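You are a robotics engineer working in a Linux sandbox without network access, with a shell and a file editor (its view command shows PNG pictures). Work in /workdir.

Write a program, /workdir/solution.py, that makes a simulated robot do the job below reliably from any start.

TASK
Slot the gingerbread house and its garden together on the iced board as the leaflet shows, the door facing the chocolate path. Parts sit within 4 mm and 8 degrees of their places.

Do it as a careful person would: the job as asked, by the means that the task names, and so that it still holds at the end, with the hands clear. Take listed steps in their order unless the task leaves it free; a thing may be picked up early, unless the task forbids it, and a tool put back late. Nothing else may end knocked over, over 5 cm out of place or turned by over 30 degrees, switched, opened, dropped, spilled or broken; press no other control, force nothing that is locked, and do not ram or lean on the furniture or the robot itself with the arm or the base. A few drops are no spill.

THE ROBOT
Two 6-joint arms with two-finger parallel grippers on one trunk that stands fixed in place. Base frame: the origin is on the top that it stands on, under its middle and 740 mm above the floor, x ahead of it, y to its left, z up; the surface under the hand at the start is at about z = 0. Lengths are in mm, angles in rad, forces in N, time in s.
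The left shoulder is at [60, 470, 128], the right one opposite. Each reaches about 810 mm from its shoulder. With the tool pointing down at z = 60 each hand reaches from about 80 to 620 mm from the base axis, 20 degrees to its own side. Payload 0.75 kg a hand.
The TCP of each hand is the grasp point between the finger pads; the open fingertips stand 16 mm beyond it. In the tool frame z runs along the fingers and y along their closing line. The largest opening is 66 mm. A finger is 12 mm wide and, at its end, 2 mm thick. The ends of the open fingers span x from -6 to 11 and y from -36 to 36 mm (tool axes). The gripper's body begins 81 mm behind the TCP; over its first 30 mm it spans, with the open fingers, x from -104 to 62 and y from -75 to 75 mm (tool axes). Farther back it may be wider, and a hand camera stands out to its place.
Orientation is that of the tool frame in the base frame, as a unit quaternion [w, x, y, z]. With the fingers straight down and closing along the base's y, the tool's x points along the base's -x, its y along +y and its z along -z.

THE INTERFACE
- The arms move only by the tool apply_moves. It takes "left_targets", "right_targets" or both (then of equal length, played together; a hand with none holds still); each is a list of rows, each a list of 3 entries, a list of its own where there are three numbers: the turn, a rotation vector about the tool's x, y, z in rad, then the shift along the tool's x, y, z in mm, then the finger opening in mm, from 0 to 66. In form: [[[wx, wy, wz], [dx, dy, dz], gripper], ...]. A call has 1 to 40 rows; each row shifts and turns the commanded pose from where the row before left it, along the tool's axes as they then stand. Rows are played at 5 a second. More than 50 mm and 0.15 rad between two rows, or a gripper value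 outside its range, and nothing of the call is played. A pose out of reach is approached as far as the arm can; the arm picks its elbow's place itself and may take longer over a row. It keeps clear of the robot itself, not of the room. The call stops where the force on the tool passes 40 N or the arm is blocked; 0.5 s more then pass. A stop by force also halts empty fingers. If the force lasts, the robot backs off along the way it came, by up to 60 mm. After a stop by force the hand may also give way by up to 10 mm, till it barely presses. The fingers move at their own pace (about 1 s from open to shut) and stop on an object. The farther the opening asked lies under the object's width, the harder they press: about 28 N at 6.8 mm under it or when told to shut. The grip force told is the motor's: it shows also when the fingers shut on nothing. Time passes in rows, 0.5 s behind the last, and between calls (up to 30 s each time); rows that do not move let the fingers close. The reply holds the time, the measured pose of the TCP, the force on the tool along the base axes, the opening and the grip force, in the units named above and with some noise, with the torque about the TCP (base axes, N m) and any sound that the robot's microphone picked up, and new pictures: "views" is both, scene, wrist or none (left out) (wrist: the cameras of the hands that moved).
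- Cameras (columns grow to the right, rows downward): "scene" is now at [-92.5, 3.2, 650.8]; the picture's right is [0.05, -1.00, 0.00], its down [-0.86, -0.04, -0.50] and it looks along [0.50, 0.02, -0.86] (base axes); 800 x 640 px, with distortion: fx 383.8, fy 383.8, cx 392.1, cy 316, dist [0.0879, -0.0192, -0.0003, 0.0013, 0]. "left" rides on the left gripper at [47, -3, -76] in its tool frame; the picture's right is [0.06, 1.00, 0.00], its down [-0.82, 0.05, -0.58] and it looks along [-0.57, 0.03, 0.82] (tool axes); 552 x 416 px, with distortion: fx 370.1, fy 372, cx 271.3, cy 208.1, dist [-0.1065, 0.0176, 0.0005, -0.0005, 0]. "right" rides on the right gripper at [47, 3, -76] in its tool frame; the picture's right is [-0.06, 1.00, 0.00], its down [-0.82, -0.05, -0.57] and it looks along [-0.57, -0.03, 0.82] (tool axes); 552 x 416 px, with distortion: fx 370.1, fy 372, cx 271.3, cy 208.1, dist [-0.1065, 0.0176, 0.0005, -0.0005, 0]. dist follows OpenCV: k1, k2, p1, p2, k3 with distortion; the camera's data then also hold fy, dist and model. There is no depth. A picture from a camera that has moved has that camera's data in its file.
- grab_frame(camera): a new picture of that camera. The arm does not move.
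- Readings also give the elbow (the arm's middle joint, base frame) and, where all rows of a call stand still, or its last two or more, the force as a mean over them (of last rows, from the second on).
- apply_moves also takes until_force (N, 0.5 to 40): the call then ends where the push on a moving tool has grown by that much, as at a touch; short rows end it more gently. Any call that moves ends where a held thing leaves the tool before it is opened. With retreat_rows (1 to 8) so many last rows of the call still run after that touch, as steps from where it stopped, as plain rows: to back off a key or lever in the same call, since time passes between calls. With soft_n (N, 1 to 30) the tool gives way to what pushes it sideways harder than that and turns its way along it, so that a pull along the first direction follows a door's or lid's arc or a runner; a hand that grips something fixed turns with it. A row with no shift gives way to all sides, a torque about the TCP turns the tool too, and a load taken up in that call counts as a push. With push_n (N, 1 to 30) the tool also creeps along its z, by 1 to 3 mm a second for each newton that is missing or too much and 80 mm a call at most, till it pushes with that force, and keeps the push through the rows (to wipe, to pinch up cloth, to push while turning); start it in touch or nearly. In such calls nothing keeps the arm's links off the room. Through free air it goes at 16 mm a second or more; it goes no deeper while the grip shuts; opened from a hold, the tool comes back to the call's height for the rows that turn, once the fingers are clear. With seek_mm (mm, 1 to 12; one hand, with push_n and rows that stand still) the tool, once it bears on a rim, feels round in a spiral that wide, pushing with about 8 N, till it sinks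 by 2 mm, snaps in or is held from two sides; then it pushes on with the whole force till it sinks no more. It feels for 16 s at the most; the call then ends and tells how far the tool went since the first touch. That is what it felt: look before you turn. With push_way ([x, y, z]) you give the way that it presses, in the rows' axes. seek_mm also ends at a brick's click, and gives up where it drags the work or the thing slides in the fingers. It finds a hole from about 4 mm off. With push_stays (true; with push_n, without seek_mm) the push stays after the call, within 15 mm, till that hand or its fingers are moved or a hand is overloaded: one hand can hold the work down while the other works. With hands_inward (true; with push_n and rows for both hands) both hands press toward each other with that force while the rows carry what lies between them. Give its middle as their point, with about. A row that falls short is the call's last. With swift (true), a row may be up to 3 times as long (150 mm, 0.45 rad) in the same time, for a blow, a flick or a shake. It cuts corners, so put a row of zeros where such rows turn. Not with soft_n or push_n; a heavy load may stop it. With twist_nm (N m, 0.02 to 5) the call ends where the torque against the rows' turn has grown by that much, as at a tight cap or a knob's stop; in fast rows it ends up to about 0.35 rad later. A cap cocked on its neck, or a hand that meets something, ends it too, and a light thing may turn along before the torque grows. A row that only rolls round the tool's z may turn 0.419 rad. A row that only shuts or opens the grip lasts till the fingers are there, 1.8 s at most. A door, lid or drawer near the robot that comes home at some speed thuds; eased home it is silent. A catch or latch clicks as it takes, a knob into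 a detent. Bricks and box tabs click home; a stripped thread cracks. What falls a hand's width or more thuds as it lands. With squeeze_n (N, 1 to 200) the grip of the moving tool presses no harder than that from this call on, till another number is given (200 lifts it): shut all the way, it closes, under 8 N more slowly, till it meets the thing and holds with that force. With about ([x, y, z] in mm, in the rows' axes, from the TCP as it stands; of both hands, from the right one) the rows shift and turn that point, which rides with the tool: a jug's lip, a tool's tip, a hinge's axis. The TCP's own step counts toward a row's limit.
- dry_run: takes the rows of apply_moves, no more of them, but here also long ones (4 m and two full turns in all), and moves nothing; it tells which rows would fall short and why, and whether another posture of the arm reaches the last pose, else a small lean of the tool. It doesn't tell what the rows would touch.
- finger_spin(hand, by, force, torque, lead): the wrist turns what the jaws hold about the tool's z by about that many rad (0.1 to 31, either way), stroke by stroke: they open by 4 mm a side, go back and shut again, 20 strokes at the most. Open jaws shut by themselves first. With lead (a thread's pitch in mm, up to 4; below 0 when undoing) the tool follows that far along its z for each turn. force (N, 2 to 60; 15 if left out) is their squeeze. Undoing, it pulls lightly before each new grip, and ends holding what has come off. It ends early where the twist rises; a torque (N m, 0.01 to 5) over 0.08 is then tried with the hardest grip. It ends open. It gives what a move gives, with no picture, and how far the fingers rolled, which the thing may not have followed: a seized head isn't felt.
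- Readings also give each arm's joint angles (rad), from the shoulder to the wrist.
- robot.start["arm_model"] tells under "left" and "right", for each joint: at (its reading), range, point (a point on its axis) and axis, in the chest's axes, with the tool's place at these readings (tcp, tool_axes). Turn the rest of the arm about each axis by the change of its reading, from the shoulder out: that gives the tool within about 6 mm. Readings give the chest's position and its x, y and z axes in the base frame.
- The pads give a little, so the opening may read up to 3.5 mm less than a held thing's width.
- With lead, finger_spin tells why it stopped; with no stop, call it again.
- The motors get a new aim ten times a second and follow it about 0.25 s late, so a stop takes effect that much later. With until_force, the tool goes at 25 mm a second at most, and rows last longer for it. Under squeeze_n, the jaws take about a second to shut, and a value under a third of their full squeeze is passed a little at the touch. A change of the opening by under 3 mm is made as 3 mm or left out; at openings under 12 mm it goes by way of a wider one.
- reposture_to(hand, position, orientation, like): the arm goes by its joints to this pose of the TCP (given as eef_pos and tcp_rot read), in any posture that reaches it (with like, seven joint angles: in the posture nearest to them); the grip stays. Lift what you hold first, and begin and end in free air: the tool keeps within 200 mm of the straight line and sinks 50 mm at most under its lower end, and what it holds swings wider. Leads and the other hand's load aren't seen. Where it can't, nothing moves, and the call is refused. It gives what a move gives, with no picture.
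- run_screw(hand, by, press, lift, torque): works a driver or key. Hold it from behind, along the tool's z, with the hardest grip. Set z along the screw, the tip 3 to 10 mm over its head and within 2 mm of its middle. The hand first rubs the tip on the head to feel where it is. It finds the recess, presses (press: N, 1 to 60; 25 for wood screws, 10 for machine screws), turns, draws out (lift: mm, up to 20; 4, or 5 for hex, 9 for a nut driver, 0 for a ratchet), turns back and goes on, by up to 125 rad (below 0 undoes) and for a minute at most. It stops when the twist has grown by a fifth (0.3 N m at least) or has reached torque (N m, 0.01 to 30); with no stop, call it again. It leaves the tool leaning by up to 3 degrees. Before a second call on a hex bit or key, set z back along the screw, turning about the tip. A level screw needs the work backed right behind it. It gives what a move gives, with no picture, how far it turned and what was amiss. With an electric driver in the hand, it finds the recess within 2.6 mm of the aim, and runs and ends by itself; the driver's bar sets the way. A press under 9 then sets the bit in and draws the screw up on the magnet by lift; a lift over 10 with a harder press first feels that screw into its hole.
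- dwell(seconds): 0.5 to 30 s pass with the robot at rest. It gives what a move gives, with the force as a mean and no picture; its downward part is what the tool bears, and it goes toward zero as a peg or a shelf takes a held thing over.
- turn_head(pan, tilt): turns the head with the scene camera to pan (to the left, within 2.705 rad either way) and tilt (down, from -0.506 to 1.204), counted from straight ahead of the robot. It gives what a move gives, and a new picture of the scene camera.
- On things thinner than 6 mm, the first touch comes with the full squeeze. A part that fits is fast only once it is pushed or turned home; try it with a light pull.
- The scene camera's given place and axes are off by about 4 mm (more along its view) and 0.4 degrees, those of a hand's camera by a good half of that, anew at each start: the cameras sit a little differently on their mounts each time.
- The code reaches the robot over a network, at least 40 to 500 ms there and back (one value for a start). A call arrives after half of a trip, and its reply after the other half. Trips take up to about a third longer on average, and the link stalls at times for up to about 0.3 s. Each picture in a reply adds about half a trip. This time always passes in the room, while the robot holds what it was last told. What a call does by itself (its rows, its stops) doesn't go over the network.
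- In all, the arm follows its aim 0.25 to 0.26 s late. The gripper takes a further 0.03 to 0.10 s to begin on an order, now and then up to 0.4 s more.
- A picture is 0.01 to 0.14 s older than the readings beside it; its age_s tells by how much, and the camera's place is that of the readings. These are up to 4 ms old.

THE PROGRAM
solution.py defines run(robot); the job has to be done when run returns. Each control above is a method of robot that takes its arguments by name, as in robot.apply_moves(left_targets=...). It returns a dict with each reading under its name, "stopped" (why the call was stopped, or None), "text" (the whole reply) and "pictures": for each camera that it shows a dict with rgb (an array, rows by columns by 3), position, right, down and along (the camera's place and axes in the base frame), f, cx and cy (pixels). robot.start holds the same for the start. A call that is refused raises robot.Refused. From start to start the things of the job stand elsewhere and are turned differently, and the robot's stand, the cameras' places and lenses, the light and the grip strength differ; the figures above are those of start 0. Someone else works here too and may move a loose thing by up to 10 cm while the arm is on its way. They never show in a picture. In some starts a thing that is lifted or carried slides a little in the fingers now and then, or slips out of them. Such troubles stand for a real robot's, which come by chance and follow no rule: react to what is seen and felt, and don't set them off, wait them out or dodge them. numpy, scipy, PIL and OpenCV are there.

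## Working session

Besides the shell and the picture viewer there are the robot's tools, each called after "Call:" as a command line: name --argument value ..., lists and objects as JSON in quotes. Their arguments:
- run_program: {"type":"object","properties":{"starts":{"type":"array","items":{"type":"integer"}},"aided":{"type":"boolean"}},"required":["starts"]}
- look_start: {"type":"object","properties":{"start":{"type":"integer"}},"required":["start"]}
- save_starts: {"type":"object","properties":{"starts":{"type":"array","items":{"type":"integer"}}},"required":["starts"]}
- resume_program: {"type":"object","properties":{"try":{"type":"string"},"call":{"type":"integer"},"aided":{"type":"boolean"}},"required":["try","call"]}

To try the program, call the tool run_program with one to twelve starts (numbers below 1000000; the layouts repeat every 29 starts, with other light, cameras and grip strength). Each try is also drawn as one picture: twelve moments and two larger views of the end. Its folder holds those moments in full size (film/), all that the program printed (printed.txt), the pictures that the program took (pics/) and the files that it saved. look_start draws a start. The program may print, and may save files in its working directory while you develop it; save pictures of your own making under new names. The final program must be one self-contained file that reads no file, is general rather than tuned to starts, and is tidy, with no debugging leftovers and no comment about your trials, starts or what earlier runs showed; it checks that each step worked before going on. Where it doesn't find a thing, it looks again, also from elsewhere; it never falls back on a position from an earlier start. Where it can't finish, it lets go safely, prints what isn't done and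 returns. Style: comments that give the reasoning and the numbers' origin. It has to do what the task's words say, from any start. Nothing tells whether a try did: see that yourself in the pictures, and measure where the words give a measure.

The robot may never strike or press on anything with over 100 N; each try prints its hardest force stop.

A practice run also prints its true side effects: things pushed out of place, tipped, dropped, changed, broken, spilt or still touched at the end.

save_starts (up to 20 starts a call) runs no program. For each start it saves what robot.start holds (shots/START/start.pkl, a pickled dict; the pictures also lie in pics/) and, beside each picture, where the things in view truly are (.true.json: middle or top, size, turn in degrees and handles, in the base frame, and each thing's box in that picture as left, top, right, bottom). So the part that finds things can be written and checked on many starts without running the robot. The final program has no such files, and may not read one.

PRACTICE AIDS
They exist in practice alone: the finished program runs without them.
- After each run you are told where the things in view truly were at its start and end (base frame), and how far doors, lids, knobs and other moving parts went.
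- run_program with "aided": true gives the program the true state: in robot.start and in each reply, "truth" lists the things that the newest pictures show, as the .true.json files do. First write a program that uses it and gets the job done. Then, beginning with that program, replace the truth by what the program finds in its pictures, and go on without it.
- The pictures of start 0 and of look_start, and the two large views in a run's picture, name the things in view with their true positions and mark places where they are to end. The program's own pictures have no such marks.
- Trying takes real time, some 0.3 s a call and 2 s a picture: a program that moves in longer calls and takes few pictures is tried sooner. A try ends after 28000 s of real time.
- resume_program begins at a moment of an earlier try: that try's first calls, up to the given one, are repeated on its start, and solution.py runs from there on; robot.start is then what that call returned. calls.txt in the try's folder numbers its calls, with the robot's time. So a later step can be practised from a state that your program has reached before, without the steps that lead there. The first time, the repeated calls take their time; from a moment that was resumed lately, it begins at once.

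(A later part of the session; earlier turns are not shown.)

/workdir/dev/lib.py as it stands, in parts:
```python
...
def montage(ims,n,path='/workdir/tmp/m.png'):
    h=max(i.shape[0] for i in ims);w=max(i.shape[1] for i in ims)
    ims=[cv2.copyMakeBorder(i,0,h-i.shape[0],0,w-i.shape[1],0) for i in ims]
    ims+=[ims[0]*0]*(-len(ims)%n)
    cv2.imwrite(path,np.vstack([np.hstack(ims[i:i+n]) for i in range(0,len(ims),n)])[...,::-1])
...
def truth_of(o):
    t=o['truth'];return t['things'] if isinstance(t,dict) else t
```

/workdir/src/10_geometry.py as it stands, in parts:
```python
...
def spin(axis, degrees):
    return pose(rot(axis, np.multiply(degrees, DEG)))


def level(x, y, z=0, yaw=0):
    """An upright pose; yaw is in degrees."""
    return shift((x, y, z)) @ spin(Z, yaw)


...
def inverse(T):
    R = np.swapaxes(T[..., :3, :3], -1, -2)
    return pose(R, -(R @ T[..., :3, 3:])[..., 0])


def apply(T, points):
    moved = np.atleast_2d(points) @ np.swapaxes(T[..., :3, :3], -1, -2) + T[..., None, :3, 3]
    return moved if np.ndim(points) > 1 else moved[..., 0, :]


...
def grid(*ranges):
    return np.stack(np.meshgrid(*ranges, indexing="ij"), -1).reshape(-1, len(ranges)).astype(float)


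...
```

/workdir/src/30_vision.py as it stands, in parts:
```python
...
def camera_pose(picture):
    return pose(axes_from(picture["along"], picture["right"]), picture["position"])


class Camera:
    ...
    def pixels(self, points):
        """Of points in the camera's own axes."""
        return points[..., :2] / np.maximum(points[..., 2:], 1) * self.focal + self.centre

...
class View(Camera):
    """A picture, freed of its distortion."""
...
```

View /workdir/tmp/m.png

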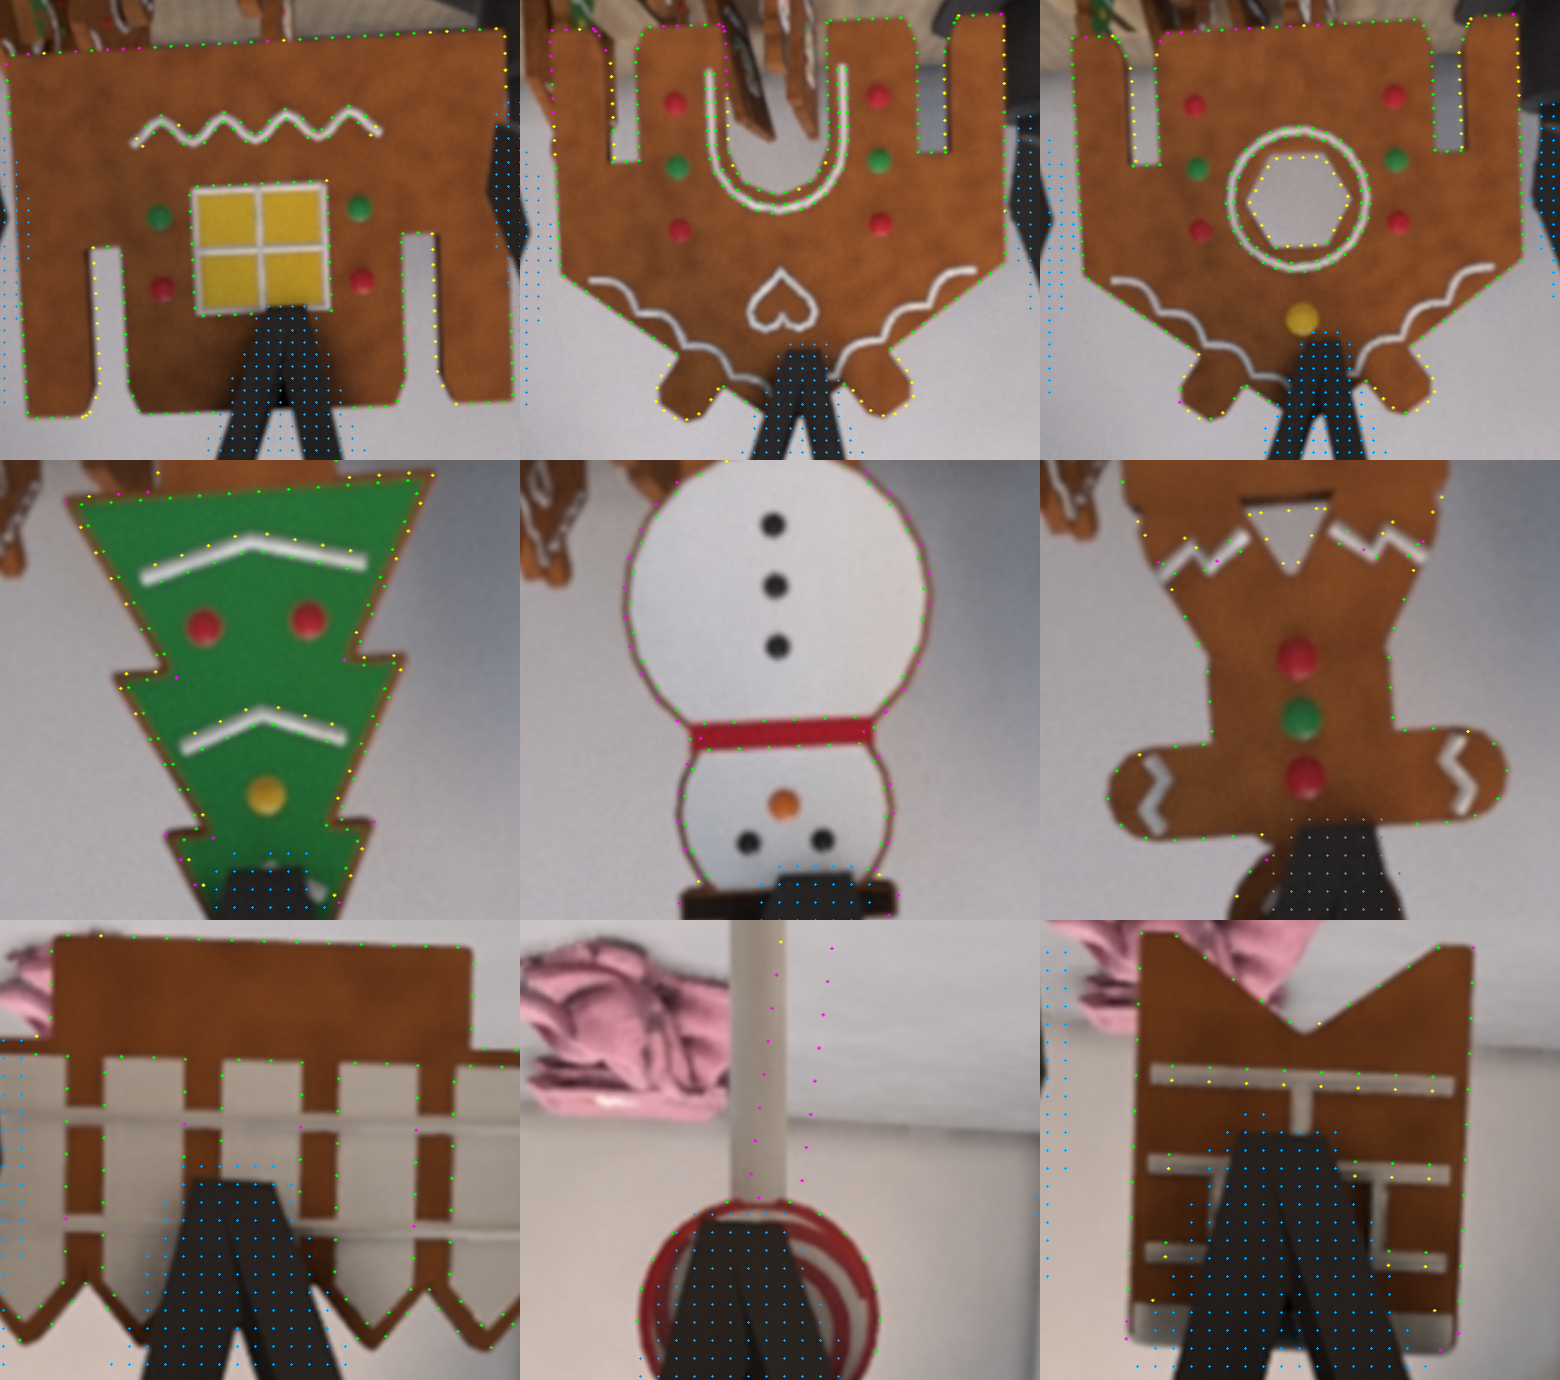

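```bash
cd /workdir; cat > dev/t2.py <<'EOF'
from lib import *
L=pickle.load(open('runs/012_start21/log.pkl','rb'));M=pickle.load(open('runs/012_start15/log.pkl','rb'))
ims=[]
for K in (L,M):
    p=K[19]['o']['pictures']['scene'];v=View(p,camera_pose(p),[]);ims.append(v.rgb[:420,300:800]);print(v.T)
montage([cv2.resize(i,None,fx=1.6,fy=1.6,interpolation=cv2.INTER_CUBIC) for i in ims],2)
EOF
python3 dev/t2.py
```

```text
[[  0.    -0.84   0.54 -89.7 ]
 [ -1.    -0.     0.     0.1 ]
 [ -0.    -0.54  -0.84 653.8 ]
 [  0.     0.     0.     1.  ]]
[[  0.    -0.84   0.54 -89.5 ]
 [ -1.    -0.     0.     0.1 ]
 [ -0.    -0.54  -0.84 653.7 ]
 [  0.     0.     0.     1.  ]]
```

View /workdir/tmp/m.png

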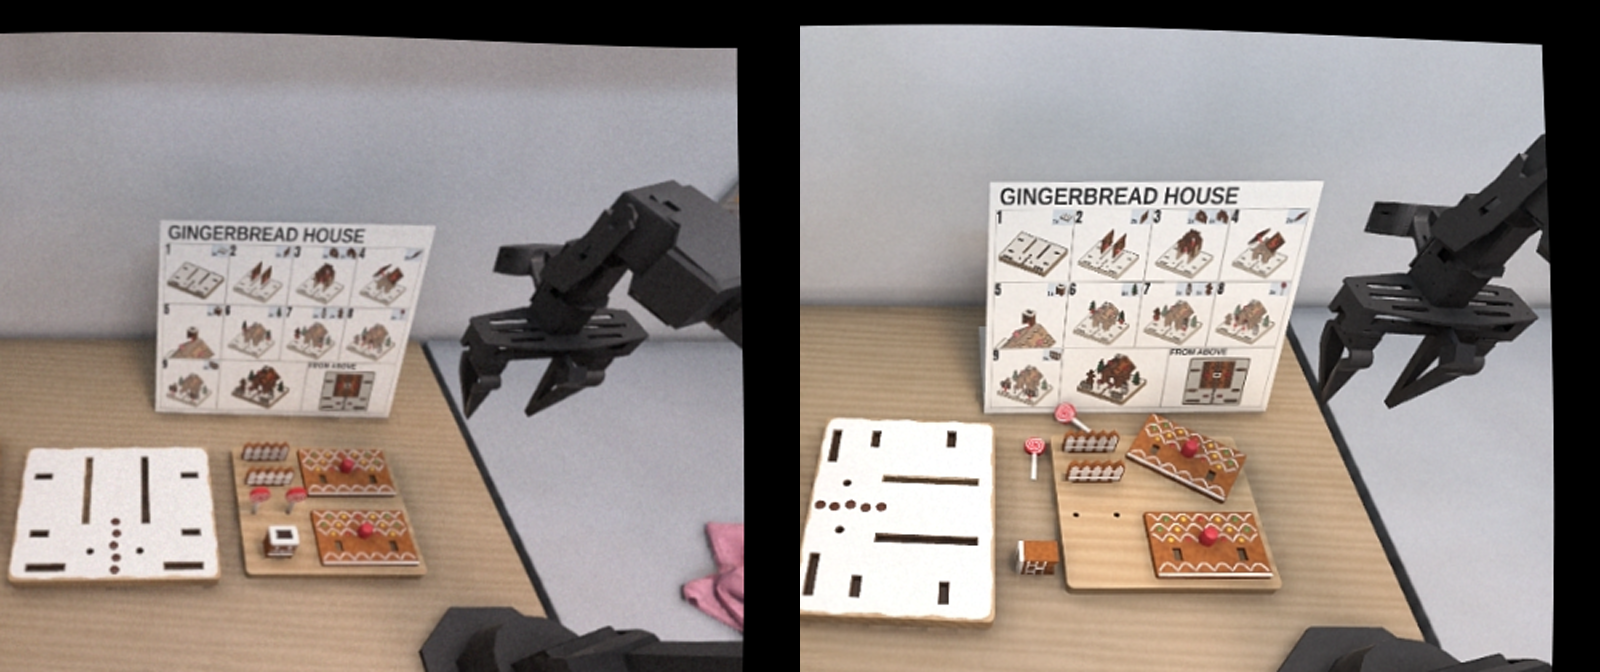

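```bash
cd /workdir; cat > dev/t2.py <<'EOF'
from lib import *
L=pickle.load(open('runs/012_start21/log.pkl','rb'));M=pickle.load(open('runs/012_start15/log.pkl','rb'))
ims=[]
def rectv(v,T,x0,x1,z0,z1,s):
    g=grid(np.arange(z1,z0,-1/s),np.arange(x0,x1,1/s));n=len(np.arange(x0,x1,1/s))
    uv=v.pixels(apply(inverse(v.T)@T,np.c_[g[:,1],0*g[:,0],g[:,0]])).reshape(-1,n,2).astype(np.float32)
    im=cv2.remap(v.rgb,uv,None,cv2.INTER_CUBIC);o=im.copy()
    for x in range(-400,400,50):
        u=int((x-x0)*s);cv2.line(o,(u,0),(u,2000),(0,255,255),1);cv2.putText(o,str(x),(u+1,10),0,0.35,(0,0,255),1)
        w=int((z1-x)*s);cv2.line(o,(0,w),(2000,w),(0,255,255),1);cv2.putText(o,str(x),(0,w-1),0,0.35,(0,0,255),1)
    return cv2.addWeighted(im,.5,o,.5,0)
for K,c in ((L,[(160,220),(436,226),(389,418),(156,411)]),(M,[(190,182),(524,181),(465,411),(185,413)])):
    p=K[19]['o']['pictures']['scene'];v=View(p,camera_pose(p),[]);c=(np.array(c)+.5)/1.6-.5+(300,0)
    TT=lambda x:level(x[0],x[1],0,x[2])@spin(X,-x[3])
    f=lambda x:(v.pixels(apply(inverse(v.T)@TT(x),np.array([(-x[4],0,x[5]),(x[4],0,x[5]),(x[4],0,0),(-x[4],0,0)])))-c).ravel()
    s=least_squares(f,[500,-250,-90,20,210,297]);print(s.x,s.fun)
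    ims.append(rectv(v,TT(s.x),-240,240,-20,320,1.6))
for K in (L,M):
    tr=truth_of(K[0]['o']);print([(t['name'][-8:],t['centre'],t['yaw']) for t in tr if 'fence' in t['name'] or 'door' in t['name'] or 'board' in t['name']])
    p=K[19]['o']['pictures']['scene'];v=View(p,camera_pose(p),[])
    f=sorted([t for t in tr if 'fence' in t['name']],key=lambda t:t['centre'][0])[0]
    ims.append(rectv(v,level(*f['centre'][:2],18,f['yaw'])@FLAT,-90,250,-190,110,2))
for K in (L,M):
    tr=truth_of(K[0]['o']);p=K[19]['o']['pictures']['scene'];v=View(p,camera_pose(p),[])
    f=[t for t in tr if 'door' in t['name']][0]
    ims.append(rectv(v,level(*f['centre'][:2],18,f['yaw'])@FLAT,-130,200,-160,120,2))
montage(ims,2)
EOF
python3 dev/t2.py
```

```text
[ 527.83 -224.46  -92.17   31.08  211.29  301.5 ] [ 0.35  0.13  0.01 -0.12 -0.01 -0.11 -0.42  0.1 ]
[ 496.24 -261.08  -89.43   29.7   207.49  297.95] [ 0.26  0.19 -0.03 -0.19  0.04  0.04 -0.31 -0.04]
[('se board', [314.0, 43.0, 13.0], -89.0), ('or gable', [370.0, 402.0, 67.0], -84.0), ('it fence', [415.0, -197.0, 33.0], -90.0), ('it fence', [365.0, -197.0, 33.0], -90.0)]
[('se board', [315.0, 57.0, 13.0], 178.0), ('or gable', [355.0, 390.0, 67.0], -93.0), ('it fence', [415.0, -197.0, 33.0], -90.0), ('it fence', [365.0, -197.0, 33.0], -90.0)]
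```

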